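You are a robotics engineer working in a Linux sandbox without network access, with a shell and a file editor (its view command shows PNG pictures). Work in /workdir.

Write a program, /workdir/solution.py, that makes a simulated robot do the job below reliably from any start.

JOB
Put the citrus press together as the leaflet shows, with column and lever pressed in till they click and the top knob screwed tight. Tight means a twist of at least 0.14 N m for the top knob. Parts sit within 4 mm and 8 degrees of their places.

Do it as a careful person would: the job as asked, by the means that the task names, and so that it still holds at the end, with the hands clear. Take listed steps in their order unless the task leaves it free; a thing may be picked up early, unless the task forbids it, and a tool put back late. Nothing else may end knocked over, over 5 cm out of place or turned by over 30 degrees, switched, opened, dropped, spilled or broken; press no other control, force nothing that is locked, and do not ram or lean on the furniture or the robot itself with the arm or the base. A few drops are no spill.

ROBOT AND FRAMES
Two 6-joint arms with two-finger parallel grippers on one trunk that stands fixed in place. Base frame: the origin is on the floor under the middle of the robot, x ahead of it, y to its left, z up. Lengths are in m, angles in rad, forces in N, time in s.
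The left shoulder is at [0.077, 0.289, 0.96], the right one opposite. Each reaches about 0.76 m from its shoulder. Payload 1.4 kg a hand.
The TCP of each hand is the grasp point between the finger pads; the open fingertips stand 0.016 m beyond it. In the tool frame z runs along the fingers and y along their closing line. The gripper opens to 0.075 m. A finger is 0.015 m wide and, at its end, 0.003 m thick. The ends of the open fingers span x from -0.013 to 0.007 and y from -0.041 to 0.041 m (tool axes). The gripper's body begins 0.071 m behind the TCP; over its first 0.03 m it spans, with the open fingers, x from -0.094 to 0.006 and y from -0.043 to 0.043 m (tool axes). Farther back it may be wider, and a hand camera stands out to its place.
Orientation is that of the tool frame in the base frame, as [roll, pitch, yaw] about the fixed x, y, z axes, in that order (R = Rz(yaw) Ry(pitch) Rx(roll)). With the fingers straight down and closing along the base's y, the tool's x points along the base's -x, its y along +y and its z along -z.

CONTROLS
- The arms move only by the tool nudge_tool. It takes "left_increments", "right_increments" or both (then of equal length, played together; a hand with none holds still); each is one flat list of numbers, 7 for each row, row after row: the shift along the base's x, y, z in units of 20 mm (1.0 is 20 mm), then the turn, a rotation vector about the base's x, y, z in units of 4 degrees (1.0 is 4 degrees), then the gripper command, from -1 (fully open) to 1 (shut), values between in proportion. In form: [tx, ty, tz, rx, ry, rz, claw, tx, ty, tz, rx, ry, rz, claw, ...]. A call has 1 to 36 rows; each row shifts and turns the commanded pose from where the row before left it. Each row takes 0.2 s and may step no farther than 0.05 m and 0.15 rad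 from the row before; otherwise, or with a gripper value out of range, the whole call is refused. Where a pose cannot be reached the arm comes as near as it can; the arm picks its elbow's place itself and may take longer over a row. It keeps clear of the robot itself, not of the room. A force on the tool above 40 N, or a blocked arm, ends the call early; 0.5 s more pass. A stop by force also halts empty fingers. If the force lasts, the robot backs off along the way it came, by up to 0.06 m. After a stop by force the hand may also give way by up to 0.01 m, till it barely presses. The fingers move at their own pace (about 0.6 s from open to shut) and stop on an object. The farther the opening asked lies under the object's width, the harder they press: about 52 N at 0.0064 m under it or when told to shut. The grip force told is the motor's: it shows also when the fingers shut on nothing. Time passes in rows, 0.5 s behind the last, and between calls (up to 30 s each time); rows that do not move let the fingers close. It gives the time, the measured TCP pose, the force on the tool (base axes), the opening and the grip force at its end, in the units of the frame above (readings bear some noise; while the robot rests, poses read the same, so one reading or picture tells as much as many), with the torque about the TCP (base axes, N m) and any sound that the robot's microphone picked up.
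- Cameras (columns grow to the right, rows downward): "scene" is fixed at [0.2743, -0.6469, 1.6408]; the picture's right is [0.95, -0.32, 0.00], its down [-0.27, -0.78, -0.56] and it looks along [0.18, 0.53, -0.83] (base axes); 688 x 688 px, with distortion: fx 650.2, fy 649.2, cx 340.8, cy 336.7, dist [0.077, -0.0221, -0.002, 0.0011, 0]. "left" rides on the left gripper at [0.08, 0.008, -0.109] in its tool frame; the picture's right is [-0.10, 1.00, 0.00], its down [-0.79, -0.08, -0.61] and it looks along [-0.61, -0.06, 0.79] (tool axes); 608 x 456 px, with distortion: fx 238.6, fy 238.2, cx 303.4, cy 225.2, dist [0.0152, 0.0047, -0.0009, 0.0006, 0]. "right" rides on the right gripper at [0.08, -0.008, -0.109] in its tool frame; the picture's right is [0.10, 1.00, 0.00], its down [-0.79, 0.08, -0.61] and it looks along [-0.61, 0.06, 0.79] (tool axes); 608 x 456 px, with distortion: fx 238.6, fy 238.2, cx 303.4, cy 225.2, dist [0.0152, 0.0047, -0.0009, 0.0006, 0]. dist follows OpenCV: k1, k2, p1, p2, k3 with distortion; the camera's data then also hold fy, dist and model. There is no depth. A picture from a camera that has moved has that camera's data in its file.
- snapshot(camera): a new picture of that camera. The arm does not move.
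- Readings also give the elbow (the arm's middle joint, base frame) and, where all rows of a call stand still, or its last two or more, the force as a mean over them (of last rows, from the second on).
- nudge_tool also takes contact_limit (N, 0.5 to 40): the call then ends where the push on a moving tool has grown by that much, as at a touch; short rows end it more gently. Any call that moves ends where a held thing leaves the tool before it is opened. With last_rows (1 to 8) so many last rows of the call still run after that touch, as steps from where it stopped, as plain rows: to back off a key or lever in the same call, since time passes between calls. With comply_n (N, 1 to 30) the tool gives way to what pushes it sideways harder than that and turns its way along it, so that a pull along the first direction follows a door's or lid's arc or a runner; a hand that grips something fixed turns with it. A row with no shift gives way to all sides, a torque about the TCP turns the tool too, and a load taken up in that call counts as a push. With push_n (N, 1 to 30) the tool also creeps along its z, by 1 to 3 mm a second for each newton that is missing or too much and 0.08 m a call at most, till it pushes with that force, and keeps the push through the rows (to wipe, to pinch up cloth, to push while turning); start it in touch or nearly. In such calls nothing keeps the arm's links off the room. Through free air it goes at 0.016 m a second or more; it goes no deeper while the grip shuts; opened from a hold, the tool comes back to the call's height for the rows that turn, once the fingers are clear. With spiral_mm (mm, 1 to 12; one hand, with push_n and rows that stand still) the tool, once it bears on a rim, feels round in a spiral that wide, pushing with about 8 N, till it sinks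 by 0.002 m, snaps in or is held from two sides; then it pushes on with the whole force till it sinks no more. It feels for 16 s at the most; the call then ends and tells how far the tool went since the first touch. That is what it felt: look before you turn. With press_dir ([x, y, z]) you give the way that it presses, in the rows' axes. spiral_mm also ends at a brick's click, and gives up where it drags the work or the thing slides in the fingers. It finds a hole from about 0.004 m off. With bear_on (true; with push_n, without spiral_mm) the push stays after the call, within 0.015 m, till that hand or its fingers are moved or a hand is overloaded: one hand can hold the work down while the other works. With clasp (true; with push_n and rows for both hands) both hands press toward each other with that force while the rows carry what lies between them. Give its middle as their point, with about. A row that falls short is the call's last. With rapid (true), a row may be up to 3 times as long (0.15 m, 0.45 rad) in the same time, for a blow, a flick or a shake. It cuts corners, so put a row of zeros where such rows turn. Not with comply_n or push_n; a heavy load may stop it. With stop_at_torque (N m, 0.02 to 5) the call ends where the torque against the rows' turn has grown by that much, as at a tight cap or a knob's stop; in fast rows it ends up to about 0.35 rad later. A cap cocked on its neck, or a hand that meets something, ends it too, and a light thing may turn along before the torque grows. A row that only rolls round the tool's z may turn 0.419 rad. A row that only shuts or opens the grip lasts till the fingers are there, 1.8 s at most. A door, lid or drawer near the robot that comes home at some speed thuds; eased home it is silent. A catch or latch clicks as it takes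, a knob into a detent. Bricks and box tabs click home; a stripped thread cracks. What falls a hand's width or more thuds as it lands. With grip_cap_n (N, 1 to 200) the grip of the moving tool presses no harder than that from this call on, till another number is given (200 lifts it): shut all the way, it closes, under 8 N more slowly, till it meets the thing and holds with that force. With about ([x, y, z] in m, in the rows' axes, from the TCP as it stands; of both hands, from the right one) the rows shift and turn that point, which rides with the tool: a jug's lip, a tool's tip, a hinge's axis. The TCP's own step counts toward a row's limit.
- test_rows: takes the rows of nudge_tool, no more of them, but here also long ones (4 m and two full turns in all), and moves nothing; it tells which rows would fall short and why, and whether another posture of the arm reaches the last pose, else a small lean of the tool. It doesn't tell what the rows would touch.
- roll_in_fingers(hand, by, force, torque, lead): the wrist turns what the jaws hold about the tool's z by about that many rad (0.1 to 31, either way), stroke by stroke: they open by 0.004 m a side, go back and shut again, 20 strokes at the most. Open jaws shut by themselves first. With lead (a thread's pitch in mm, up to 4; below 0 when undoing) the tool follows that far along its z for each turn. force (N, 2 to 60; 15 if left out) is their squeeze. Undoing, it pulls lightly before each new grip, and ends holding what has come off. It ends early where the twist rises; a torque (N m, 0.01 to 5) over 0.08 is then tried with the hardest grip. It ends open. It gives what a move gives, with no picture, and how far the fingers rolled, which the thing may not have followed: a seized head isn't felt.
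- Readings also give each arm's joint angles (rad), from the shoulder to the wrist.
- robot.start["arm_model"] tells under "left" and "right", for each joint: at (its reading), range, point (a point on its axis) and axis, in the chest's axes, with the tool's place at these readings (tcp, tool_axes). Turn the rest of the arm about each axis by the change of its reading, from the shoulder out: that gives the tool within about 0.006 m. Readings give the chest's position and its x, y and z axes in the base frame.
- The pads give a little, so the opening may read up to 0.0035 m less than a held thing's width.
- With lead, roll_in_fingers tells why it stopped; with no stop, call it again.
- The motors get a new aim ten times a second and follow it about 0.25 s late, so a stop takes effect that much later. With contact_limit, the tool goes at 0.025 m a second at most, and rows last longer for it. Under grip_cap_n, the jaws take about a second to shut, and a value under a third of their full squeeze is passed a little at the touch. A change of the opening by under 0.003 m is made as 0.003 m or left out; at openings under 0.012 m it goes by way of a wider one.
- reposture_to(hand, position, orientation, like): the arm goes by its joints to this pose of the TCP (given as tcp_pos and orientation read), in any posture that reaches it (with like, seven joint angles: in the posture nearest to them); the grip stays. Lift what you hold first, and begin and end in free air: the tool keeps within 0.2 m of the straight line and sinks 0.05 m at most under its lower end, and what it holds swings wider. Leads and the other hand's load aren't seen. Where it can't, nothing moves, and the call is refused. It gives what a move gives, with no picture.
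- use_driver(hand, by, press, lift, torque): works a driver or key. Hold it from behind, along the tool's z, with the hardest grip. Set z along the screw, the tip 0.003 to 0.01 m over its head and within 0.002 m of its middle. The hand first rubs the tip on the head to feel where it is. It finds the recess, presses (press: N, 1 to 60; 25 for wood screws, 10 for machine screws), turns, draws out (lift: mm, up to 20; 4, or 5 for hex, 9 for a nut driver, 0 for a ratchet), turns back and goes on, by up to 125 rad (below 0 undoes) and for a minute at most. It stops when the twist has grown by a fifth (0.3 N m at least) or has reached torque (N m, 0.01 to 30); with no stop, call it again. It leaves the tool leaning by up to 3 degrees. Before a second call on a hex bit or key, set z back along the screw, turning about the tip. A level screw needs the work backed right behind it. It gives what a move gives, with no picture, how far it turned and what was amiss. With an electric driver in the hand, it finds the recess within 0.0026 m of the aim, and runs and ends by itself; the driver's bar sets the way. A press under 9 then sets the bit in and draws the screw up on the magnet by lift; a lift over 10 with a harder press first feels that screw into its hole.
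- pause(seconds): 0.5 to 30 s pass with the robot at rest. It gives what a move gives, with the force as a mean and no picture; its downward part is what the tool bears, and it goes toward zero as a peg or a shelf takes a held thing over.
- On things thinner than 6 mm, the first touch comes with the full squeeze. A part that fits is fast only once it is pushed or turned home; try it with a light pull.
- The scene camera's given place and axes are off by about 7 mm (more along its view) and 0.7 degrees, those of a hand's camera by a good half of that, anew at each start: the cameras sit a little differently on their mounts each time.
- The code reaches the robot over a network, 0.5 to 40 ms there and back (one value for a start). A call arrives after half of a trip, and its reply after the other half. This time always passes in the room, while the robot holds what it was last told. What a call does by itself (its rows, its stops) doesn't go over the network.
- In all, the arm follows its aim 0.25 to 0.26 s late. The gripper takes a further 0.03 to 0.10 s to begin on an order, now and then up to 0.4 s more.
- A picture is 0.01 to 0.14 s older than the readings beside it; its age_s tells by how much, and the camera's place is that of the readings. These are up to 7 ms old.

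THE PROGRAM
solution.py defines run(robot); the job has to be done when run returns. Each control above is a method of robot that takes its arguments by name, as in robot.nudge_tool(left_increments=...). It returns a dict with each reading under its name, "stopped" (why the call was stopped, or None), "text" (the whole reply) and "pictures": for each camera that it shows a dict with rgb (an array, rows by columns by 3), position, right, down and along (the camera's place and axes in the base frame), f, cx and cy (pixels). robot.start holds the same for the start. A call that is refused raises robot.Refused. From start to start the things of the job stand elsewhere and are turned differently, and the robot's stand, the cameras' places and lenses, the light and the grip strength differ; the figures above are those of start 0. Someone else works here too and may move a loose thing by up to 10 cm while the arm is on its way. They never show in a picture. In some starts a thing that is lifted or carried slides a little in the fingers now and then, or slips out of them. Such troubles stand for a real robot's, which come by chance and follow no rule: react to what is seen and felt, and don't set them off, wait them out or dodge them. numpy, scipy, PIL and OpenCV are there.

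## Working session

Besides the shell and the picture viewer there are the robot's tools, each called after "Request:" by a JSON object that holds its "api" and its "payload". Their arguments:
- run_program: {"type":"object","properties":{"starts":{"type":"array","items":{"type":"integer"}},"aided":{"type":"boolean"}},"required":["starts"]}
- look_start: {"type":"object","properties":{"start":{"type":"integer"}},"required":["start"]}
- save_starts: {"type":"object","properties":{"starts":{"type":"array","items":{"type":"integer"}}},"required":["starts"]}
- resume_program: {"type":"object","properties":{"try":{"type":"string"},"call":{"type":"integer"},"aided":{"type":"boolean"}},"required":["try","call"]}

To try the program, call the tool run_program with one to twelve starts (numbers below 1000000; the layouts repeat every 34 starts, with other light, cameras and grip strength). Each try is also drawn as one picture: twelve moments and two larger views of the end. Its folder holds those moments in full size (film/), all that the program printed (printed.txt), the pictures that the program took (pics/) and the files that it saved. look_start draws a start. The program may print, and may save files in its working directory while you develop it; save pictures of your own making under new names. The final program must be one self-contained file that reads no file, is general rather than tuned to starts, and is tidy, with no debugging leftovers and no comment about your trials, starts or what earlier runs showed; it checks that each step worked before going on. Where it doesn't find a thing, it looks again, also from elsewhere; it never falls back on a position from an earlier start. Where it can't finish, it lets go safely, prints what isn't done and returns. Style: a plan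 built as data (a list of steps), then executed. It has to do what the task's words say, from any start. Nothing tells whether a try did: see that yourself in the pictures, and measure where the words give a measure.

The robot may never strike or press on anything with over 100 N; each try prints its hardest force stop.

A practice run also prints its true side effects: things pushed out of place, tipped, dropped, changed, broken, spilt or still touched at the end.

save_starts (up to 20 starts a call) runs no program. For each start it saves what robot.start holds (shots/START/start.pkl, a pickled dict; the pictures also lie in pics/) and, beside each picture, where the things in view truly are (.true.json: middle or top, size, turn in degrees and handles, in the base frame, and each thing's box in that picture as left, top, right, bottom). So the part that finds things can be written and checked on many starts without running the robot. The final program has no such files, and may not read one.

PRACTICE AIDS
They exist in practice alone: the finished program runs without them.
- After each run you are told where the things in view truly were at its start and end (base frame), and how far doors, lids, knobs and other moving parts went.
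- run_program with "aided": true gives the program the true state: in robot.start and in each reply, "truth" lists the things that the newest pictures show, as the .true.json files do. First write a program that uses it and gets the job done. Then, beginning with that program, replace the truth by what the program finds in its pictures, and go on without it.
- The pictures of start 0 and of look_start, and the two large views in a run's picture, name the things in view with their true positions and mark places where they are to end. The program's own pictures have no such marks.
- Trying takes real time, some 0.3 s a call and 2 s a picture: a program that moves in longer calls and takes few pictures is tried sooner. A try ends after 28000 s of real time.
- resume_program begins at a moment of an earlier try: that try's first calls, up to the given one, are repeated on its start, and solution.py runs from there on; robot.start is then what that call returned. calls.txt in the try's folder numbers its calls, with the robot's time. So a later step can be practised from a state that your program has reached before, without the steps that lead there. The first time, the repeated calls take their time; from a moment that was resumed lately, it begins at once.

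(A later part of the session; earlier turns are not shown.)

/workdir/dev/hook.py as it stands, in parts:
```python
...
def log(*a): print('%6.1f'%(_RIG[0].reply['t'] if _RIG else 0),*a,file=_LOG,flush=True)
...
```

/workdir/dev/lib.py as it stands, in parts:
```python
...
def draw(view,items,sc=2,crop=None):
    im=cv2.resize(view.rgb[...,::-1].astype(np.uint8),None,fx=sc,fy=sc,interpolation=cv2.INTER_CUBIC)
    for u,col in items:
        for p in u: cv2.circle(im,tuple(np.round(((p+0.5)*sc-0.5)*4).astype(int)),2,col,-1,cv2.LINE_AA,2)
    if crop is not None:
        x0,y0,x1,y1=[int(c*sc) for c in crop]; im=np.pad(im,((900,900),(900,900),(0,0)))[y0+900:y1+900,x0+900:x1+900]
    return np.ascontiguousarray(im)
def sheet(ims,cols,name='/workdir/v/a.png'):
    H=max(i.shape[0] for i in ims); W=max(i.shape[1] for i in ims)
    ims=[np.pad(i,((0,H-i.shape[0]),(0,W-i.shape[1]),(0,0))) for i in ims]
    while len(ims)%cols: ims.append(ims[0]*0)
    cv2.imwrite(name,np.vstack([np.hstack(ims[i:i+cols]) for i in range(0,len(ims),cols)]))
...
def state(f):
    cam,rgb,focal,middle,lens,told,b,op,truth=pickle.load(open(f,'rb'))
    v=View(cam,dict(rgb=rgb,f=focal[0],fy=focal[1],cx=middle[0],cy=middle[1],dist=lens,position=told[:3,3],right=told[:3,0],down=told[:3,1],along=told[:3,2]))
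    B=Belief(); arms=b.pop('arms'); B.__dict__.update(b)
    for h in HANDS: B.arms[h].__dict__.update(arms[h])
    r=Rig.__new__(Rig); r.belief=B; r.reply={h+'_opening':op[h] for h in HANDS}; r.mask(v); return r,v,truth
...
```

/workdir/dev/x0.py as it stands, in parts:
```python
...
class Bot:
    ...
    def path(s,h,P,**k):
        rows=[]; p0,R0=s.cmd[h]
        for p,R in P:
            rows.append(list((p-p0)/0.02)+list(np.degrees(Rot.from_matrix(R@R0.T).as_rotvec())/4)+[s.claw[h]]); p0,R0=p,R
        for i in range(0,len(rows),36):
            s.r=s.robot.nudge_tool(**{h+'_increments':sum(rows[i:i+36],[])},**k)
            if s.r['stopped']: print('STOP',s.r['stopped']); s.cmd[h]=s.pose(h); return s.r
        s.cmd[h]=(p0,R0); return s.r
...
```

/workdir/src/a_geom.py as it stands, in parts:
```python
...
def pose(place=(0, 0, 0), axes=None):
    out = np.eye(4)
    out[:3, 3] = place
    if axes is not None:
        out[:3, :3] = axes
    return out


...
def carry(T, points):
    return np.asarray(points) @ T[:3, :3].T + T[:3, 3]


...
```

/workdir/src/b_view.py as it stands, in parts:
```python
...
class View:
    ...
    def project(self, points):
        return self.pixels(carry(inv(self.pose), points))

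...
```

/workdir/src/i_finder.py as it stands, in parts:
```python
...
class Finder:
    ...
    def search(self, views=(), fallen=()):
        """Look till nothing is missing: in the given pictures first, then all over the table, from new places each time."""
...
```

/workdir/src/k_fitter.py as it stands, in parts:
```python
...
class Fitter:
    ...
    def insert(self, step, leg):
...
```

```bash
cd /workdir; cat > dev/snagop <<'E'
#!/bin/bash
# openings at failed closes
for r in "$@"; do grep -B6 "did not close" runs/$r/log.txt | grep -E "look|best" | tail -50 >/dev/null
python - $r <<'P'
import sys,re
r=sys.argv[1]; L=open(f'/workdir/runs/{r}/log.txt').read().splitlines(); M=open(f'/workdir/runs/{r}/moves.txt').read().splitlines()
for i,l in enumerate(L):
    if 'did not close' in l:
        n=[int(x.split()[2]) for x in L[:i] if ' look ' in x][-1]; b=[x for x in L[:i] if ' best ' in x][-1]
        ops=[(m.split()[1],re.search(r'op (\S+)',m)[1]) for m in M if n<int(m.split()[1])<n+7]
        print(r,n,' '.join(b.split()[2:20]),ops)
P
done
E
chmod +x dev/snagop; dev/snagop 035_start14 035_start28 035_start21 035_start1; grep -h " take " runs/03[45]*/log.txt | awk '{n=$3; i=5; if($4=="arm"){i=6}; a[n]=a[n]" "$i} END{for(k in a) print k,a[k]}'
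```

```text
035_start14 318 head right skew 0 cost 2.3 final True w 40 at [-11. 0. 51.] pick (21, -40) place [('319', '50.3'), ('320', '43.9'), ('323', '57.8'), ('324', '57.8')]
035_start14 339 head right skew 0 cost 2.8 final True w 40 at [-11. 0. 51.] pick (21, -40) place [('340', '49.9'), ('341', '43.9'), ('344', '57.8'), ('345', '57.8')]
035_start14 375 head right skew 0 cost 1.9 final False w 40 at [19. 0. 33.] pick (15, -5) place [('376', '49.9'), ('377', '43.6'), ('380', '57.6'), ('381', '57.6')]
035_start28 421 head right skew 0 cost 2.0 final False w 40 at [19. 0. 33.] pick (36, -5) place [('422', '49.6'), ('423', '43.6'), ('426', '57.6'), ('427', '57.6')]
035_start28 442 head right skew 0 cost 2.1 final False w 40 at [17. 0. 35.] pick (37, 15) place [('443', '49.6'), ('444', '49.6'), ('445', '43.6'), ('448', '57.6')]
035_start21 801 head right skew 0 cost 2.1 final False w 40 at [-19. 0. 33.] pick (-98, 5) place [('802', '50.5'), ('803', '43.5'), ('806', '57.5'), ('807', '57.5')]
035_start21 822 head right skew 0 cost 2.2 final False w 40 at [25. 0. 33.] pick (-98, 25) place [('823', '49.5'), ('824', '43.7'), ('827', '57.8'), ('828', '57.8')]
035_start1 233 funnel right skew 0 cost 1.5 final True w 2 at [38.9 0. 49. ] pick (12, 20) [('234', '26.5'), ('235', '8.4'), ('238', '22.4'), ('239', '22.4')]
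column  19.6 19.4 19.7 19.8 19.4 19.7 19.5 19.5 19.6 19.6
funnel  2.8 3.0 2.9 3.0 3.0 1.4 3.0 3.0 2.2 2.7
spacer  29.2 29.3 28.9 29.3 29.2 29.2 29.3 29.0 29.0 29.0
buffer  32.4 32.6 32.4 32.3 45.1 32.7 32.0 32.8 32.6 32.3
strainer  47.4 47.0 47.0 46.7 46.7 46.7 46.7 45.6 46.8
ring  37.5 37.4 7.2 37.5 37.6 37.5 37.5 37.7 37.4 7.5 37.2 37.6 37.4 7.6 7.8
knob  34.7 34.3 34.8 35.0 34.3 34.0 35.0 34.0
cup  54.5 55.7 54.3 54.7 54.8 54.8 54.5 55.2 55.7
lever  21.2 21.4 8.9 21.3 21.3 21.3 21.3 8.9 21.0 8.8 21.2 21.1 21.3
spring  34.5 34.6 34.3 34.6 35.1 35.3 35.5 35.0 34.7
head  39.8 15.6 15.7 39.5 15.7 15.8 15.7 15.8 15.8 15.6 15.6 15.7
```

```bash
cd /workdir; W=130 dev/lg 035_start28 "===== strainer" 50
```

```text
 576.3 ===== strainer
 576.3 look 327 scene lea:0.81/0.8 bas:0.73/0.1 hea:0.61/0.1 rin:0.57/0.3 fun:0.56/0.4 str:0.79/0.2 col:0.44/0.3 spa:0.71/0.1 lev:
 576.3 best strainer right skew 0 cost 2.2 final True w 49 at [ 0. -4. 26.] pick (-13, 35) place (-14, 35) [ 508.8 -165.1] calls 0
 589.6 look 331 right lea:0.63/1.0 bas:0.73/0.9 hea:0.55/1.8 rin:0.81/0.3 fun:0.64/1.9 cup:0.74/0.6 str:0.68/0.7 col:0.56/0.7 buf:
 591.2 settle True [-1.4 -0.3 -0.5 0. -0.4 -0.1] bias [ -3.1 -4.8 8.9 -11.7 0.4 -0.7] calls 0
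 591.2 look 333 right lea:0.60/0.9 bas:0.69/1.1 hea:0.54/1.3 str:0.66/0.4 rin:0.80/0.2 fun:0.81/0.6 cup:0.81/0.5 col:0.60/0.6 buf:
 592.7 settle True [-0.9 -0.3 0.1 -0.4 -0.3 -0.1] bias [ -3.1 -4.8 8.9 -11.7 0.4 -0.7] calls 0
 594.9 REPLY 336 {'stopped': 'stopped in row 5 (right hand): the held thing left the tool; the commanded pose is now the measured one'}
 597.6 SNAG the strainer slipped out of the fingers
 622.0 admit strainer [ 332.8 -405.4 761. ] up [0. 0. 1.] calls 0
 622.0 search done calls 0
 622.0 look 351 scene lea:0.82/0.7 hea:0.60/0.1 bas:0.78/0.1 rin:0.57/0.2 col:0.38/0.3 str:0.79/0.3 fun:0.63/0.4 spa:0.67/0.1 spr!
 622.0 best strainer right skew 0 cost 2.2 final True w 49 at [-0. 4. 26.] pick (-17, 35) place (-14, 35) [ 508.7 -165.1] calls 0
 633.6 look 354 right lea:0.67/0.9 bas:0.73/1.0 hea:0.55/1.9 rin:0.83/0.3 fun:0.65/1.1 cup:0.79/0.4 str:0.70/0.4 col:0.62/0.5 buf:
 635.1 settle True [-0.8 -0.7 0.4 -0.2 0. 0.1] bias [0. 0. 0. 0. 0. 0.] calls 0
 635.1 look 356 right lea:0.59/2.4 bas:0.68/1.1 hea:0.59/0.4 str:0.59/0.6 rin:0.74/0.5 cup:0.82/0.9 fun:0.81/0.4 col:0.53/0.4 buf:
 636.6 settle True [-1.2 0.4 -0.4 0.2 0.1 -0.1] bias [0. 0. 0. 0. 0. 0.] calls 0
 640.8 look 360 right lea:0.66/1.2 bas:0.70/1.1 hea:0.56/0.6 str:0.61/1.9 rin:0.82/0.3 fun:0.58/0.6 cup:0.77/0.3 col:0.61/0.4
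 640.8 take strainer opening 45.6 inhand [ 0. 1. 2.4 1. -0.3 0.1] F [-0.2 0.1 -1.6] dz 3.4 calls 9
 640.8 best strainer right skew 0 cost 0.7 final True w 49 at [ 0. 5. 28.4] pick (-17, 34) place (1, 34) [ 508.8 -165. ] calls 0
 646.7 look 362 right lea:0.88/2.1 bas:0.73/0.9 rin:0.59/1.3 fun:0.67/1.3 cup:0.67/0.4 str:0.66/0.1 col:0.79/1.4 kno:0.56/0.4 spr:
 654.1 watch True [ 36.1 268.4 72.4] calls 1
 654.1 look 365 left lea:0.78/1.6 bas:0.61/0.2 rin:0.71/0.7 fun:0.56/1.0 col!:0.26/0.8 cup:0.64/0.7 spa:0.76/0.9 str:0.53/1.5 lev:
 654.1 look 366 right lea:0.86/0.9 bas:0.70/0.7 rin:0.64/0.8 fun:0.60/0.6 str:0.66/0.3 cup:0.61/0.4 col:0.82/0.3 spr:0.46/0.4 kno:
 655.7 settle True [ 0.8 -0.1 -0.2 0. -0.1 0. ] bias [ 0. 0.7 -0.3 -2.7 -0.3 0.2] calls 1
 656.7 z 11 off [ 0.3 0.1 13.1 -0. 0. 0.1] F [-0.6 -1. 0. ] push 0
 657.6 z 6 off [-3.3 -0.9 5.3 -0.1 1. -0.3] F [5.1 2.9 0.5] push 2
 658.3 z 0 off [-0.9 -0.1 1. -0.2 0.2 -0.1] F [2.9 1.5 2.1] push 0
 659.2 z 0 off [-1. 0.2 0.1 -0.1 0.3 0.1] F [-4.4 -1.4 3.7] push 4
 662.3 look 375 right lea:0.83/1.9 bas:0.72/1.3 rin:0.63/1.2 fun:0.72/0.9 cup:0.63/0.1 col:0.73/1.2 str:0.69/1.4 spr:0.46/0.2 kno:
 662.3 look 376 left lea:0.78/0.8 bas:0.62/0.6 rin:0.66/0.6 fun:0.68/0.3 col!:0.24/0.7 cup:0.63/0.4 str:0.47/0.9 spa:0.80/0.6 lev:
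 662.3 z 0 off [-0.6 -0.4 0.1 -0.4 -1.5 0. ] F 
 662.3 DONE strainer off [-0.6 -0.4 0.1 -0.4 -1.5 0. ]
 664.0 CHECKPOINT fit strainer 377
 664.0 ===== spring
 664.0 look 378 scene lea:0.84/0.5 bas:0.73/0.1 hea:0.61/0.1 rin:0.57/0.2 col:0.40/0.2 fun:0.58/0.2 spa:0.64/0.1 str:0.47/0.2 lev:
 664.0 best spring right skew 0 cost 1.6 final True w 36 at [ 0. -10. 47.] pick (25, 60) place (1, 60) [ 587.6 -163.6] calls 0
 675.5 look 382 right lea:0.65/2.7 spr:0.56/1.0
 676.9 settle True [-0.1 -0.1 1.6 0. -0. 0.1] bias [-0. 0. 0.8 -3.1 -0.3 0.2] calls 0
 676.9 look 384 right lea:0.52/2.5 spr:0.57/0.6
 680.6 settle True [-1.3 0.7 0.5 0. -0.2 0.1] bias [ 1.5 -4.5 6.5 -8.4 -0.7 -0.4] calls 3
 684.1 look 391 right lea:0.76/1.3 spr:0.61/0.8
 684.1 take spring opening 35.0 inhand [-0. 0.3 -0.5 -0.8 0.1 -0.1] F [ 4.1 3.2 -1.4] dz 11.8 calls 13
 684.1 best spring right skew 0 cost 0.0 final True w 36 at [-0. -9.7 46.5] pick (24, 60) place (0, 59) [ 587.6 -163.6] calls 0
 689.1 look 393 right lea:0.77/2.6 col:0.59/1.2 spr:0.62/0.8
 695.7 watch True [-40.7 265.2 70.8] calls 1
 695.7 look 396 left lea:0.62/2.8 hea:0.54/1.5 col:0.46/0.7 spr:0.39/0.9
 695.7 look 397 right lea:0.74/0.6 spr:0.61/0.9 col:0.64/1.5
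 698.5 settle True [ 0.7 -0.6 -1.7 0.1 0.1 -0. ] bias [-0.4 -5.8 5.1 -5.9 -0.5 0.7] calls 2
 699.5 z 109 off [ 0.4 0.4 110.6 0.1 -0.2 -0. ] F [1.5 0.8 1.1] push 0
```

```bash
cd /workdir; grep " look " runs/035_start28/log.txt | awk '$1>660' | grep "str" | sed -E 's/^ *([0-9.]+) +look ([0-9]+) ([a-z]+).*(str!?:[^ ]+).*/\2\3 \4/' | tr '\n' ';' | cut -c1-1500; echo; grep -E "=====|DONE|REPLY" runs/035_start28/log.txt | cut -c1-150| tail -22; ls runs/035_start28/ runs/035_start28/film | head -40
```

```text
375right str:0.69/1.4;376left str:0.47/0.9;378scene str:0.47/0.2;411right str:0.62/2.3;412left str!:0.18/0.8;414scene str:0.46/0.1;418right str:0.74/0.1;489right str:0.46/1.3;493right str:0.57/0.4;508scene str:0.60/0.1;541scene str:0.59/0.1;678scene str!:0.26/0.4;694left str!:0.14/0.4;713left str!:0.06/0.5;

 390.3 DONE spacer off [ 1.1 -0.3 -1.8 -0.4 -0.   0. ]
 392.1 ===== ring arm
 445.3   REPLY 248 {'stopped': 'stopped in row 8 (right hand): the held thing left the tool; the commanded pose is now the measured one'}
 532.4 DONE ring arm off [ 0.3 -0.4 -1.2 -0.2 -1.6 -0.3]
 534.0 ===== funnel
 574.5 DONE funnel off [ 0.9 -0.8  0.  -0.2 -0.1 -0.2]
 576.3 ===== strainer
 594.9   REPLY 336 {'stopped': 'stopped in row 5 (right hand): the held thing left the tool; the commanded pose is now the measured one'}
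 662.3 DONE strainer off [-0.6 -0.4  0.1 -0.4 -1.5  0. ]
 664.0 ===== spring
 711.0 DONE spring off [ 0.4  0.2  0.4  0.2 -1.7 -0.4]
 712.5 ===== head
 879.0 DONE head off [ 1.2 -0.2 -0.7 -0.4 -0.2 -0.5]
 880.5 ===== buffer
 925.6 DONE buffer off [ 0.3 -0.  -0.4 -0.1 -0.6 -0.3]
 927.1 ===== knob
1150.6   REPLY 648 {'stopped': 'stopped in row 7 (right hand): the held thing left the tool; the commanded pose is now the measured one'}
1169.5   REPLY 657 {'stopped': 'stopped in row 17 (right hand): the held thing left the tool; the commanded pose is now the measured one'}
1191.9 DONE knob off [-0.2 -0.2 -0.5  0.2 -0.3 -5.8]
1192.9 ===== lever
1270.7   REPLY 723 {'heard': 'snap'}
1275.1 DONE lever off [-1.4  0.4  0.   0.7 -0.7 -0.5]
runs/035_start28/:
calls.txt
cp_100.pkl
cp_150.pkl
cp_178.pkl
cp_215.pkl
cp_297.pkl
cp_326.pkl
cp_377.pkl
cp_413.pkl
cp_507.pkl
cp_540.pkl
cp_56.pkl
cp_677.pkl
cp_727.pkl
cp_80.pkl
film
film.png
log.txt
moves.txt
o
pics
printed.txt
solution.py

runs/035_start28/film:
00_0s.png
01_75s.png
02_107s.png
03_199s.png
04_303s.png
05_444s.png
06_576s.png
07_713s.png
08_811s.png
09_927s.png
10_1088s.png
11_1280s.png
```

View /workdir/runs/035_start28/film.png

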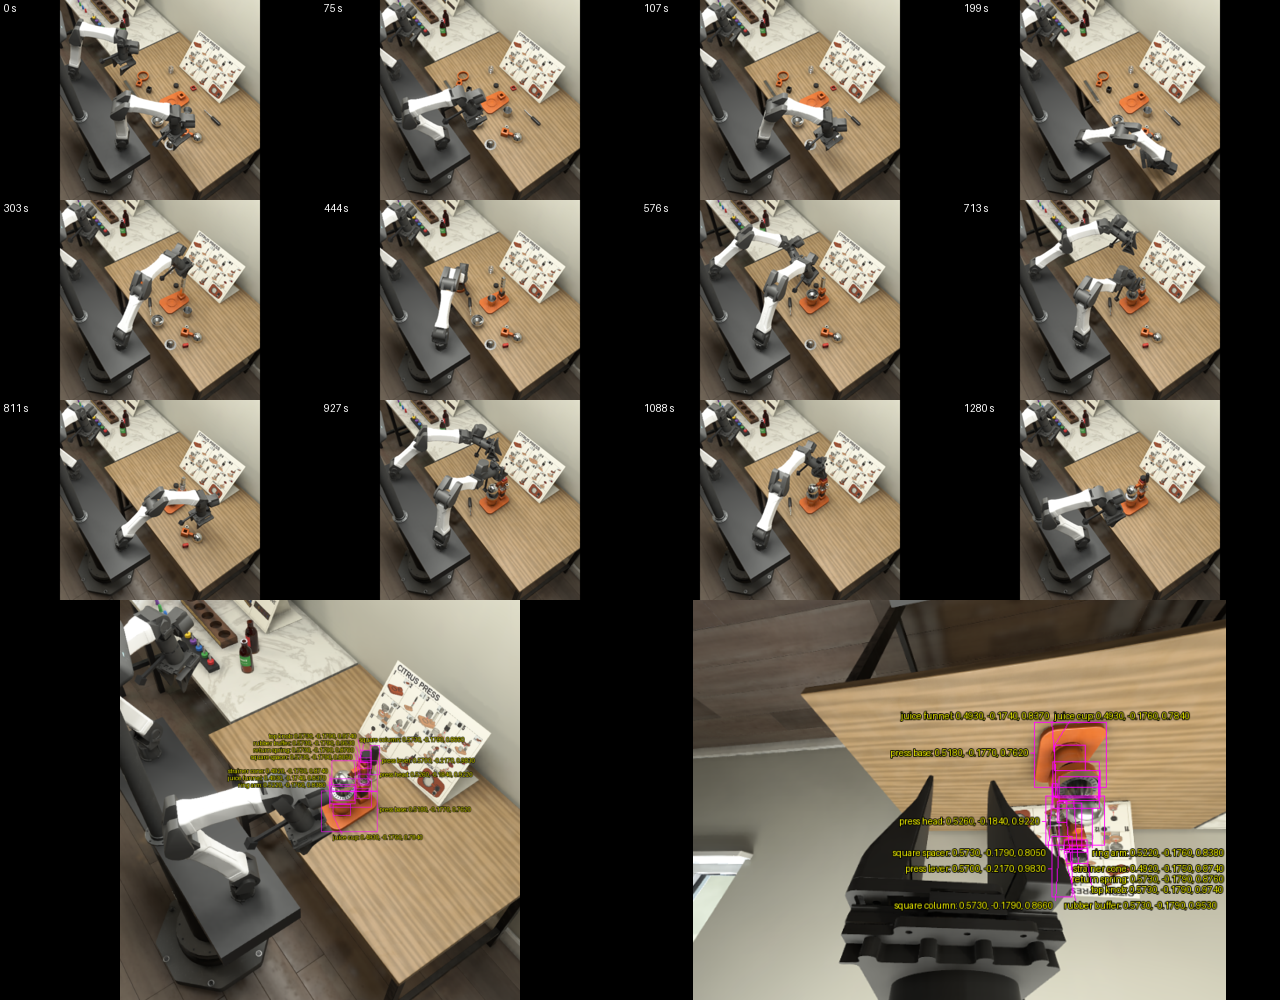

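```bash
cd /workdir; W=100 dev/lg 035_start28 "===== knob" 75 | tail -52; awk '$2>=590 && $2<=612' runs/035_start28/moves.txt | sed -E 's/ +/ /g' | cut -c1-150
```

```text
 980.6 settle True [-0.5 0.8 -0.5 0. 0.1 0.2] bias [-0. 2.5 -0.7 -4.6 0.6 0.7] calls 1
 980.6 look 575 right lea:0.77/2.6 hea:0.42/2.5 col:0.43/0.9 spr:0.39/0.5 buf:0.77/0.9 kno:0.55/0.9
 980.6 to go 35.97698145078497
1035.8 settle True [-0.2 -1.1 0.3 0. 0.1 -0.2] bias [-1. -0.9 -3.8 0.2 2.2 -0.8] calls 2
1035.8 look 599 right lea:0.78/1.6 hea:0.49/2.6 spr:0.33/0.9 col:0.40/0.5 buf:0.73/0.8 kno:0.60/1.7
1035.8 to go 25.94811358494124
1092.2 settle True [ 0.2 0.4 -0.5 0. -0.1 0.1] bias [ 1.5 -9.6 5.1 -1.5 -1. 1. ] calls 2
1092.2 look 623 right lea:0.74/1.7 hea:0.47/1.9 spr:0.38/0.7 col:0.36/0.8 buf:0.65/1.7 kno:0.55/1.7
1092.2 to go 15.394688708412914
1146.2 settle True [ 0.8 -0.2 -0.7 0. 0.1 -0.2] bias [ 1.5 -9.6 5.1 -1.5 -1. 1. ] calls 0
1146.2 look 645 right lea:0.71/1.2 hea:0.46/3.1 spr!:0.30/0.6 col:0.42/0.3 buf:0.74/1.0 kno:0.60/1.7
1146.2 to go 4.883437682204671
1150.6 REPLY 648 {'stopped': 'stopped in row 7 (right hand): the held thing left the tool; the commanded pose is now the measured one'}
1169.5 REPLY 657 {'stopped': 'stopped in row 17 (right hand): the held thing left the tool; the commanded pose is now the measured one'}
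1179.1 settle True [-0.9 0.5 -1.1 -0. 0.3 0. ] bias [ 2.4 -0.8 -3.1 1.7 2.6 2.7] calls 2
1179.1 look 663 right lea:0.71/2.6 hea!:0.14/1.0 spr!:0.16/1.2 col!:0.29/2.9 rin!:0.26/1.0 buf:0.34/
1179.1 to go -2.2827386375338707
1188.3 tight True 0.07 0.53 11.19999999999999
1191.9 DONE knob off [-0.2 -0.2 -0.5 0.2 -0.3 -5.8]
1192.9 CHECKPOINT fit knob 677
1192.9 ===== lever
1192.9 look 678 scene lea:0.85/0.3 bas:0.70/1.7 hea:0.50/1.4 rin:0.41/1.1 fun:0.42/0.9 str!:0.26/0.4
1192.9 best lever right skew 0 cost 1.3 final True w 22 at [ 0. -12. 114.5] pick (60, 0) place (8, 90) [ 573.1 -211.2] calls 0
1200.8 look 681 right lea:0.92/1.5 bas:0.70/0.9 cup:0.61/0.6 fun!:0.30/0.7 rin:0.34/1.4 lev:0.70/0.6
1203.0 settle True [-0.8 -0.1 -1.7 -0.3 0.3 -0.1] bias [ 0.1 1.4 -3.8 3.4 1.4 0.4] calls 1
1203.0 look 684 right lea:0.80/4.7 bas:0.70/2.9 cup:0.40/1.5 rin:0.33/0.6 lev:0.67/0.6
1204.2 settle True [0.7 0.4 0.2 0. 0.1 0.1] bias [ 0.1 1.4 -3.8 3.4 1.4 0.4] calls 0
1206.6 look 688 right lea:0.90/1.0 bas:0.70/1.1 cup:0.54/0.9 fun!:0.21/0.5 rin!:0.30/1.1 lev:0.74/0.
1206.6 take lever opening 21.2 inhand [-0. 2.9 0.4 1.3 0. 0.1] F [-0.1 -0.9 -1.9] dz 7.7 calls 10
1206.6 best lever right skew 0 cost 0.0 final True w 22 at [ -0. -9.1 114.9] pick (60, 0) place (8, 91) [ 573.4 -211. ] calls 0
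1217.5 look 691 right lea:0.71/0.7 kno:0.64/1.8 lev:0.66/0.7
1223.8 watch True [-86.6 255. 72.8] calls 1
1223.8 look 694 left lea:0.65/0.6 hea:0.53/1.4 spr:0.40/1.1 str!:0.14/0.4 col!:0.17/0.4 kno:0.54/1.3
1223.8 look 695 right lea:0.70/0.2 kno:0.63/1.5 lev:0.68/0.7 buf:0.63/1.4
1225.2 settle True [ 1. 0.6 0.4 -0.2 0.1 0.4] bias [-1.9 1.9 -1.7 -0.9 3.8 0.4] calls 1
1226.4 z 20 off [ 1.7 -0.2 20.4 0.1 0. -0.2] F [0.9 1.6 2.6] push 0
1227.3 z 15 off [ 1.9 0.8 21.4 -0.1 -0.2 0.1] F [1.8 0.6 2.1] push 2
1228.2 z 15 off [ 0.2 0.3 21.8 0. -0.4 0. ] F [ 2.4 -0.2 1.5] push 3
1229.9 z 15 off [ 0.4 -0.6 21.7 -0. -0.5 0.1] F [-0.1 0. 3. ] push 3
1232.1 z 15 off [ 0.2 -0.1 21.9 -0. -0.4 0.2] F [ 2. -0.4 1.4] push 3
1234.6 z 15 off [-0.1 0.5 21.9 0.2 -0.5 -0.1] F [-1.2 -0.5 3.2] push 4
1238.3 z 15 off [-8.9 -3.5 2.7 -0.5 2.7 -0.2] F [-0.8 0.8 -2.4] push 4
1239.2 z 0 off [-3.8 -0.2 0.9 -0. 0.1 -0. ] F [-2.2 -0.4 3.7] push 4
1240.8 jab 9.0 [-1.4 -0.8 -0.8 0.1 -0.3 -0. ] False
1242.9 jab 12.7 [-1.7 -1.5 -0.9 0.3 -0.7 -0.1] False
1245.0 jab 16.4 [-1.9 -2. -0.9 0.5 -0.8 -0.2] False
1248.0 jab 20.099999999999998 [-2. 0.5 -0.9 0.4 -0.6 -0.5] False
1251.0 look 712 right lea:0.65/1.0 hea:0.45/1.0 kno:0.59/0.6 buf:0.82/0.5 lev:0.80/0.9
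1251.0 look 713 left lea:0.66/0.7 hea:0.52/0.9 col!:0.15/0.5 spr:0.39/0.6 str!:0.06/0.5 kno:0.53/0.9
1251.0 z 0 off [-1.7 0.4 0. 0.6 -0.4 -0.4] F 
1264.4 look 717 right lea:0.70/3.0 hea:0.61/1.4 lev:0.83/1.7 kno:0.53/1.1 col!:0.11/0.5 spr!:0.32/0.
1267.1 settle True [-0.6 0.3 0. 0. 0.1 -0. ] bias [-0.3 -2.8 4.7 -1.4 3.5 1.8] calls 1
590 590 r 17 [ 0.432 0.876 0.741 1.128 -0.872 1.098] dq [ 2.6 14.2 -11.3 15.7 -2.2 21.6] F [-5.6 -4.3 0.5 -0.1 0.1 0.1] op 34.6 
591 591 r 1 [ 0.432 0.881 0.733 1.139 -0.874 1.109] dq [ 2.5 8.6 -3. 5.1 -0.5 10.1] F [-2.2 -1.8 -0.1 0. 0. 0. ] op 49.6 
592 592 r 17 [ 0.022 0.986 0.581 1.278 0.906 -0.984] dq [ -4.3 -9.4 -15.2 -0.5 9.8 -12.8] F [12.5 -2.4 2.4 -0. 0.1 -0.1] op 49.6 
593 593 r 1 [ 0.02 0.992 0.519 1.286 0.928 -0.999] dq [ -2.2 -14.6 47. -8.3 -12. 2.1] F [ 5.4 -0.5 3.3 -0. 0.2 -0. ] op 34.6 
594 594 r 17 [ 0.432 0.881 0.737 1.129 -0.877 1.104] dq [ 2.3 9.4 -7.1 14.3 3.2 14.8] F [-9.3 -7.6 0.1 0. 0.1 0.1] op 34.6 
595 595 r 1 [ 0.432 0.893 0.718 1.149 -0.878 1.121] dq [ 2.2 -2.7 11.8 -5.5 4.2 -2. ] F [-2. -1.4 -0.4 0. -0. 0. ] op 49.6 
596 596 r 9 [0.22 0.433 1.58 0.231 0.034 0.083] dq [ -1.1 -11.3 -0.3 0.8 4.5 -4.1] F [-2. -0.1 -2.5 0.1 -0.1 -0.1] op 49.6 
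597 597 r 1 [0.225 0.422 1.583 0.241 0.03 0.083] dq [-3.3 -4.9 -5.8 4.3 7.1 -5.2] F [-6.5 -1.4 -1.7 0. -0.1 0.1] op 49.6 
598 598 r 1 [0.22 0.423 1.578 0.243 0.032 0.082] dq [-1.9 0.4 -5.6 1.5 7.9 -5.5] F [-1.1 0.6 0.8 -0. 0.1 -0. ] op 49.6 
600 600 r 9 [ 0.015 0.97 0.587 1.27 0.916 -0.998] dq [ -0.9 -7.7 9.5 -13.6 3.2 -0.6] F [-9.3 1.6 -2. -0.1 -0. -0.1] op 49.6 
601 601 r 1 [ 0.016 0.956 0.614 1.227 0.926 -0.994] dq [ -2.1 6.2 -17.1 29.5 -6.2 -4.8] F [-1.3 1.1 -0.2 0.1 -0.1 -0. ] op 34.6 
602 602 r 17 [ 0.43 0.875 0.756 1.124 -0.861 1.112] dq [ 4.1 6.7 -11.1 11.8 -12.5 6.4] F [10.9 6. 3.2 0. 0.2 0. ] op 34.6 
603 603 r 1 [ 0.432 0.877 0.755 1.125 -0.863 1.116] dq [ 1.7 5.1 -10. 11.5 -11. 2.1] F [-2.1 -1.6 -0.8 0.1 -0. 0. ] op 49.6 
604 604 r 17 [ 0.019 0.978 0.58 1.279 0.914 -0.998] dq [ -2.5 -11.4 4.1 -10.9 3.5 -0.3] F [-5.8 1.6 -1.7 -0.1 -0. 0. ] op 49.6 
605 605 r 1 [ 0.019 0.975 0.542 1.274 0.922 -1. ] dq [-2.4 -8.6 42.5 -6.2 -4.4 1.2] F [ 4.5 -0.1 4.1 -0.1 0. 0. ] op 34.8 
606 606 r 17 [ 0.429 0.868 0.752 1.118 -0.878 1.098] dq [ 4.2 14.8 -9.9 19.6 5. 19.5] F [ 9.3 4.8 4.5 -0.2 0.3 0. ] op 34.6 
607 607 r 1 [ 0.432 0.88 0.737 1.14 -0.874 1.118] dq [ 1.2 2.8 4.8 -2.7 1.4 -0.2] F [-1.8 -0.6 -0.2 -0. 0. 0. ] op 49.6 
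608 608 r 17 [ 0.019 0.981 0.572 1.287 0.914 -1. ] dq [ -2.2 -14.4 12.2 -19.2 3.2 0.9] F [10.7 -1.3 2.2 -0. 0.1 -0.1] op 49.6 
609 609 r 1 [ 0.02 0.973 0.577 1.255 0.914 -0.998] dq [-2.8 -6.5 6.6 13.6 3.6 -1. ] F [-0.1 1. -0.2 0. -0.1 -0. ] op 34.6 
610 610 r 17 [ 0.43 0.887 0.729 1.15 -0.848 1.118] dq [ 3.8 -4.5 12.9 -13.2 -24.8 -0.3] F [-7.4 -6. 0.3 0.1 0. 0.1] op 34.6 
611 611 r 1 [ 0.432 0.891 0.738 1.139 -0.862 1.118] dq [ 2.1 -7.8 4.4 -1.7 -10.2 -0.5] F [0.8 0.8 1.6 0. 0. 0. ] op 49.6 
612 612 r 17 [ 0.018 0.972 0.585 1.277 0.915 -0.996] dq [-1.4 -5.6 -0.8 -9.1 2.1 -2.5] F [-9.5 2.2 -3. -0. -0.1 -0. ] op 49.6 
```

```bash
cd /workdir; awk '$2>=646 && $2<=664' runs/035_start28/moves.txt | sed -E 's/ +/ /g' | cut -c1-150; grep sweep runs/035*/log.txt | cut -c1-120; python - <<'E'
import sys; sys.path.insert(0,'dev')
from lib import *
R='runs/035_start28/o/'
ims=[]
for f in ('0645_right','0663_right','0713_left'):
    d=pickle.load(open(R+f+'.pkl','rb')); ims.append(cv2.resize(d[1][...,::-1][20:320,130:480],None,fx=1.5,fy=1.5,interpolation=cv2.INTER_CUBIC))
sheet(ims,3)
E
```

```text
646 646 r 9 [ 0.017 0.973 0.61 1.259 0.911 -0.996] dq [ -1. -24.1 21.7 -20.7 6.8 -4.4] F [11.9 -1.1 2.2 -0. 0.1 -0.1] op 49.6 
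647 647 r 1 [ 0.017 0.977 0.579 1.258 0.919 -1.005] dq [ -0.6 -27.5 52.4 -20. -1.1 4.1] F [1.8 0.3 0.6 0. 0. 0. ] op 34.8 
648 649 r 17 [ 0.154 0.439 1.608 0.172 0.309 -0.114] dq [ 282.7 424.4 -820. 937.7 -1185.5 1234.2] F [-2.8 -0.8 0.4 0. 0. -0. ] op 35.4 stopped in row 
650 650 r 1 [ 0.153 0.44 1.606 0.174 0.309 -0.116] dq [ 0.1 -0.4 -0.6 -0.2 0.4 1.4] F [ 0.4 -0.4 -0.1 0. 0. 0. ] op 50.4 
651 651 r 7 [ 0.024 0.968 0.634 1.264 0.912 -0.994] dq [ -6.8 -15.7 -0.5 -27.1 3.9 -4. ] F [-4.4 0.6 -0.3 -0.1 -0. -0.1] op 50.4 
652 652 r 1 [ 0.02 0.955 0.627 1.253 0.945 -0.997] dq [ -2.6 -2.6 6.9 -15.7 -29.6 -1.9] F [0.4 0.2 1. 0.1 0. 0.1] op 34.4 
653 653 r 17 [ 0.411 0.868 0.79 1.128 -0.9 1.121] dq [ 24.1 7.4 -11.4 -14.3 25. -2.4] F [ 1.1 -3.4 0.2 0.2 -0.1 0. ] op 34.0 
654 654 r 1 [ 0.428 0.868 0.793 1.115 -0.9 1.119] dq [ 6.6 7. -14.5 -1.8 24.5 -0.3] F [ 1.7 0.3 0.3 -0.1 -0. -0. ] op 50.0 
655 655 r 17 [ 0.024 0.96 0.646 1.252 0.911 -0.987] dq [ -6.2 -7.7 -11.8 -15. 4.8 -11.2] F [-5. 1.3 -1.7 -0.1 0. -0. ] op 50.0 
656 656 r 1 [ 0.02 0.937 0.657 1.233 0.937 -0.988] dq [ -2.3 15.7 -23.4 4.2 -21.4 -10.6] F [ 0.2 -0.1 0.7 0. 0. -0. ] op 34.4 
657 658 r 17 [ 0.404 0.783 0.948 0.97 -0.862 1. ] dq [ 30.9 92.1 -169.6 143.6 -13.3 119. ] F [1. 0.5 0.3 0. 0. 0. ] op 34.2 stopped in row 17 (right h
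659 659 r 1 [ 0.405 0.786 0.943 0.976 -0.863 1.004] dq [ 0.3 -3.6 6.6 -8.2 1. -5. ] F [-2.1 -0.1 -0.3 0. 0. 0. ] op 50.2 
660 660 r 9 [0.22 0.428 1.604 0.214 0.028 0.077] dq [-1.1 -6.3 -0.6 -2.7 9.6 0.8] F [ 0.2 -0.1 0.2 0. -0. -0.1] op 50.2 
661 661 r 1 [0.218 0.427 1.605 0.213 0.033 0.08 ] dq [ 3.2 -5.9 -5.5 1.4 7.1 6.7] F [ 3.5 0.9 1.1 -0.1 0. 0. ] op 50.2 
662 662 r 1 [0.222 0.427 1.602 0.219 0.034 0.082] dq [ 3.7 -6.3 -5.8 1.2 6.9 5.4] F [-5.4 -1.8 -2.7 0.1 -0.1 -0.1] op 50.2 
664 664 r 4 [ 0.106 0.502 1.479 0.35 0.491 -0.266] dq [ 0.8 4.9 -5.6 4.6 -1.9 -2.5] F [-3.7 -0.3 -1.7 0. -0. -0.1] op 50.2 
runs/035_start0/log.txt: 915.4 sweep ('right', (-90, 50), array([ 0., -2., 13.]), 180, 45) cpu 3.7
runs/035_start1/log.txt: 700.8 sweep ('right', (-90, 45), array([ 0., -2., 13.]), 202, 52) cpu 4.9
runs/035_start14/log.txt: 846.6 sweep ('right', (-90, 65), array([ 0., -6.,  9.]), 188, 52) cpu 3.6
runs/035_start28/log.txt: 965.7 sweep ('right', (-90, 55), array([-0., 10., 11.]), 165, 45) cpu 2.8
runs/035_start7/log.txt: 603.0 sweep ('right', (-90, -5), array([-0., 12., 13.]), 225, 0) cpu 5.0
```

View /workdir/v/a.png

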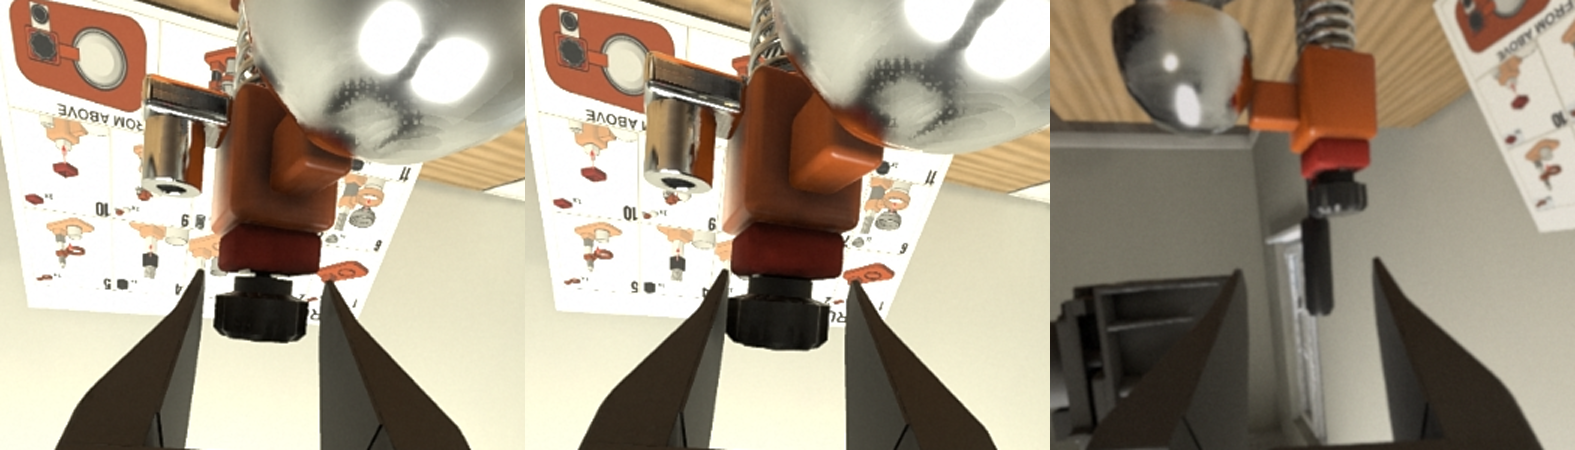

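```bash
cd /workdir; python - <<'E'
import sys; sys.path.insert(0,'dev')
from lib import *
R='runs/035_start28/o/'
ims=[]
for f in ('0541_scene','0678_scene','0681_right','0684_right'):
    r,v,_=state(R+f+'.pkl'); u=v.project(carry(r.belief.pose('strainer'),(0,0,.01))); h=35 if 'scene' in f else 50
    ims.append(draw(v,[],400//(2*h),(u[0]-h,u[1]-h,u[0]+h,u[1]+h)))
sheet(ims,4)
E
W=0 dev/lg 035_start21 "===== column" 70 | cut -c1-140
```

```text
 143.1 ===== column
 143.1 best column left skew 0 cost 0.8 final True w 20 at [ 0. -21. 108.8] pick (-86, 0) place (-76, 90) [ 583.8 -238.7] calls 0
 156.1 settle True [ 0.3 0.2 1.4 -0. -0.1 -0.1] bias [0. 0. 0. 0. 0. 0.] calls 0
 158.4 settle True [-0.2 -0.6 -0.6 -0.2 0.1 -0.1] bias [-1.3 -0.5 -1.1 -0.4 -1. 1. ] calls 1
 160.9 take column opening 19.5 inhand [-0. 1.2 -0.8 0.3 -0.1 0. ] F [ 5.1 -3.3 -4.4] dz 11.2 calls 11
 160.9 best column left skew 0 cost 0.0 final True w 20 at [ -0. -19.8 107.9] pick (-85, 0) place (-76, 90) [ 583.8 -238.7] calls 0
 172.9 watch True [-198.9 -74.8 55.5] calls 1
 176.1 settle True [ 0.8 0. -0.8 0.1 0.1 -0. ] bias [ 0.8 5.9 -10.6 -13.1 -1.6 -2. ] calls 3
 177.1 z 26 off [ 0.4 -1.1 27.4 -0.1 0.2 0.2] F [-1.9 2.4 -1.6] push 0
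 178.0 z 21 off [ 0.9 -0.8 27.2 -0.3 -0.4 -0. ] F [ 4.6 -3.9 -0.6] push 2
 179.0 z 21 off [ 0.9 -1. 27. -0.4 -0.4 -0.2] F [ 2.2 -2. -0.4] push 3
 180.7 z 21 off [-0.6 -0.3 27.6 -0.5 -0.5 -0.1] F [ 4.3 -3.3 -0.6] push 3
 183.0 z 21 off [-2.7 -2.1 26.4 -0.5 -0.3 -0.5] F [ 3.6 -2.8 1.7] push 3
 185.6 z 21 off [-2.3 -1.9 27.7 -0.7 -0.5 -0.7] F [ 7.8 -5.3 -0.4] push 4
 189.4 z 21 off [ 0.1 -0.1 27.4 -0.8 -0.6 -0.7] F [ 4.5 -3.3 1.5] push 4
 191.9 z 21 off [ 0. 0.4 27. -0.8 -0.5 -0.6] F [-1.4 1.1 3.6] push 6
 195.4 settle True [ 0.4 0.1 1.7 -0. -0.1 0. ] bias [ 5. 2.3 -1.4 -14.8 -3.2 -4.2] calls 2
 196.5 z 26 off [-0.9 -0.1 26.1 0. 0.4 0.1] F [-9.7 7.7 0.2] push 0
 197.5 z 21 off [-0.2 0.3 25.9 -0.2 -0.1 -0.3] F [-1.7 1. 1.3] push 2
 198.4 z 21 off [-0.2 -0.5 25.7 -0.3 -0.1 -0.4] F [-2.3 2.3 1.8] push 3
 200.2 z 21 off [ 0.1 -0.6 26.5 -0.4 -0.1 -0.3] F [-0.5 -0.2 0.3] push 3
 202.3 z 21 off [-0. -0.2 26.2 -0.3 -0.1 -0.4] F [ 2.9 -2.8 0.1] push 3
 204.9 z 21 off [-1.2 -1.1 26.7 -0.6 -0.2 -0.4] F [ 7.5 -5.5 -0.1] push 4
 208.7 z 21 off [-0.2 0.6 25.5 -0.6 -0.3 -0.7] F [-6. 5.1 3.2] push 4
 211.2 z 21 off [ 0. -0.3 25.5 -0.7 -0.3 -0.8] F [ 0.6 -0.5 5.2] push 6
 216.1 settle True [-0. -0.1 -0.9 0. 0.1 -0.1] bias [ 3.6 10.3 -20.3 -2.3 -4.1 -4.9] calls 4
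 217.1 z 26 off [-0.1 -0.1 26.5 0. 0. -0.1] F [-7.4 4.5 0.1] push 0
 218.0 z 21 off [ 0.2 -1.1 24.8 0. 0.2 -0.2] F [-4.2 4.1 1.4] push 2
 219.0 z 21 off [ 1.1 -1.1 26.6 -0.3 -0.3 -0.2] F [10.4 -8.5 -1.9] push 3
 220.9 z 21 off [-0.8 -0.5 26.5 -0.2 -0. -0.3] F [ 8.7 -6.8 -1.4] push 3
 223.2 z 21 off [-0.2 2. 25. -0.1 -0.1 -0.3] F [ 0.2 -1.5 1.6] push 3
 225.8 z 21 off [-1.4 -1. 24.7 -0.3 -0.1 -0.7] F [-12.1 10.1 4.5] push 4
 229.5 z 21 off [ 0.2 1.6 24.9 -0.4 -0.1 -0.6] F [-5.2 5.3 2.5] push 4
 232.1 z 21 off [-0.4 -1.3 25.3 -0.6 -0.3 -0.7] F [-2.9 1.7 3.2] push 6
 237.1 settle True [-0.2 -1.1 -1.7 0.1 0.1 0.3] bias [ 2.3 8.9 -20. -4.6 -1.9 -5.1] calls 4
 238.1 z 26 off [ 0.1 0.6 27.1 0. 0.2 -0. ] F [-3. 2.8 -1.9] push 0
 239.1 z 21 off [-0.1 -0.2 25. -0.2 -0.1 -0. ] F [ 1.9 -1.7 -1.5] push 2
 240.0 z 21 off [-0.1 -0.5 25. -0.3 -0.2 -0.1] F [ 1.5 -1.6 0.8] push 3
 241.8 z 21 off [ 0.7 1.5 24.7 -0. 0.1 -0. ] F [0.6 0. 3. ] push 3
 244.0 z 21 off [ 1.1 -0.6 25.6 -0.3 -0.3 -0.4] F [ 2.8 -2.1 0.8] push 3
 246.6 z 21 off [ 0.7 0.2 25.3 -0.4 -0.3 -0.1] F [ 2.1 -1.1 1.2] push 4
 250.5 z 21 off [-0.8 -0.6 24.2 -0.2 -0.1 -0.2] F [-2. 3.2 4.3] push 4
 253.1 z 21 off [-0.9 -1. 25.2 -0.6 -0.6 -0.6] F [-2.9 1.8 4.7] push 6
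 254.0 SNAG the column does not go in
 261.4 best column left skew 0 cost 0.6 final True w 20 at [ -0.7 -19.2 109.7] pick (-81, 90) place (-81, 91) [ 583.8 -238.7] calls 0
 268.1 watch True [-198.8 -74.6 55.7] calls 1
 272.2 settle True [ 0.2 0. -1.6 0.2 0.3 0. ] bias [ -1.2 -4.6 4.3 -10.2 0.4 0.1] calls 4
 273.2 z 26 off [-1.1 -0.1 25.6 0.1 0.2 0. ] F [ 0.7 -0.1 -1.2] push 0
 274.1 z 21 off [ 0.2 1. 25.4 0.1 -0. -0.1] F [-3.3 3.3 0.8] push 2
 275.1 z 21 off [-0.4 -0.6 25.6 -0. -0. -0.1] F [-3.2 3.6 1.3] push 3
 276.9 z 21 off [ 1.1 -1.2 26.9 -0.5 -0.4 -0.3] F [ 7.6 -6.9 -0.4] push 3
 279.0 z 21 off [ 0.6 0.3 26.3 -0.1 -0.1 0. ] F [ 3.7 -2.8 -0.3] push 3
 281.6 z 21 off [ 0.4 1.2 25.9 -0.1 -0.3 -0. ] F [ 0.7 -1.3 0.8] push 4
 285.3 z 21 off [-1.1 -1.7 25.8 -0.6 -0.5 0. ] F [0.9 0.4 2.6] push 4
 287.9 z 21 off [-0.4 -1.3 25.8 -0.6 -0.7 -0.1] F [-3.9 3.3 4.6] push 6
 293.9 settle True [ 0.8 -0. 0.1 -0. 0.1 0.3] bias [ 0.8 -3.1 0.3 -13.3 -1.4 0.3] calls 5
 295.1 z 26 off [-1.1 -1.1 27.6 -0. 0. 0.2] F [-6.3 5.6 -0.8] push 0
 296.0 z 21 off [-0.3 1.3 25.3 0.1 -0. -0. ] F [1.1 0.4 0.2] push 2
 297.0 z 21 off [-0.5 0.4 25.2 -0. -0.2 -0.2] F [-0.4 0.5 0.8] push 3
 298.7 z 21 off [ 0.8 -1. 26.8 -0.2 -0.1 -0.3] F [ 8.6 -6.5 -1.9] push 3
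 300.9 z 21 off [ 0. -1.3 27.2 -0.3 -0.4 -0.3] F [11.2 -8.4 -3.7] push 3
 303.4 z 21 off [-2.2 -1. 26.5 -0.2 -0.2 -0.4] F [ 7.9 -4.1 -1.4] push 4
 307.2 z 21 off [-0. 0.1 25.2 -0.4 -0.2 -0.2] F [-5. 3.8 2.9] push 4
 309.8 z 21 off [-1.6 -1.6 25.4 -0.8 -0.8 -0.4] F [-6.9 5.2 5. ] push 6
 315.6 settle False [-0.3 -2.4 10. -0.8 -0.7 -0.2] bias [ 1.8 -2.6 -9.9 -7.8 -1.3 -0.8] calls 5
 317.8 z 26 off [ 2.6 0.1 31.5 -0.2 -0.5 0. ] F [ 0.7 0.1 -1.5] push 0
 318.7 z 21 off [-1.1 0.6 26.9 0. 0.2 -0.1] F [ 4.8 -2.7 -2.5] push 2
 319.7 z 21 off [-1.5 -0.2 25.7 0.1 0.3 -0.1] F [-8.8 6.7 3.1] push 3
 321.5 z 21 off [-1.2 -0.8 25.9 -0. 0.1 -0.4] F [-10.7 8.5 2.8] push 3
 323.7 z 21 off [ 0.9 0.3 26.7 -0.3 -0.1 -0.3] F [ 1.3 -0.7 0. ] push 3
```

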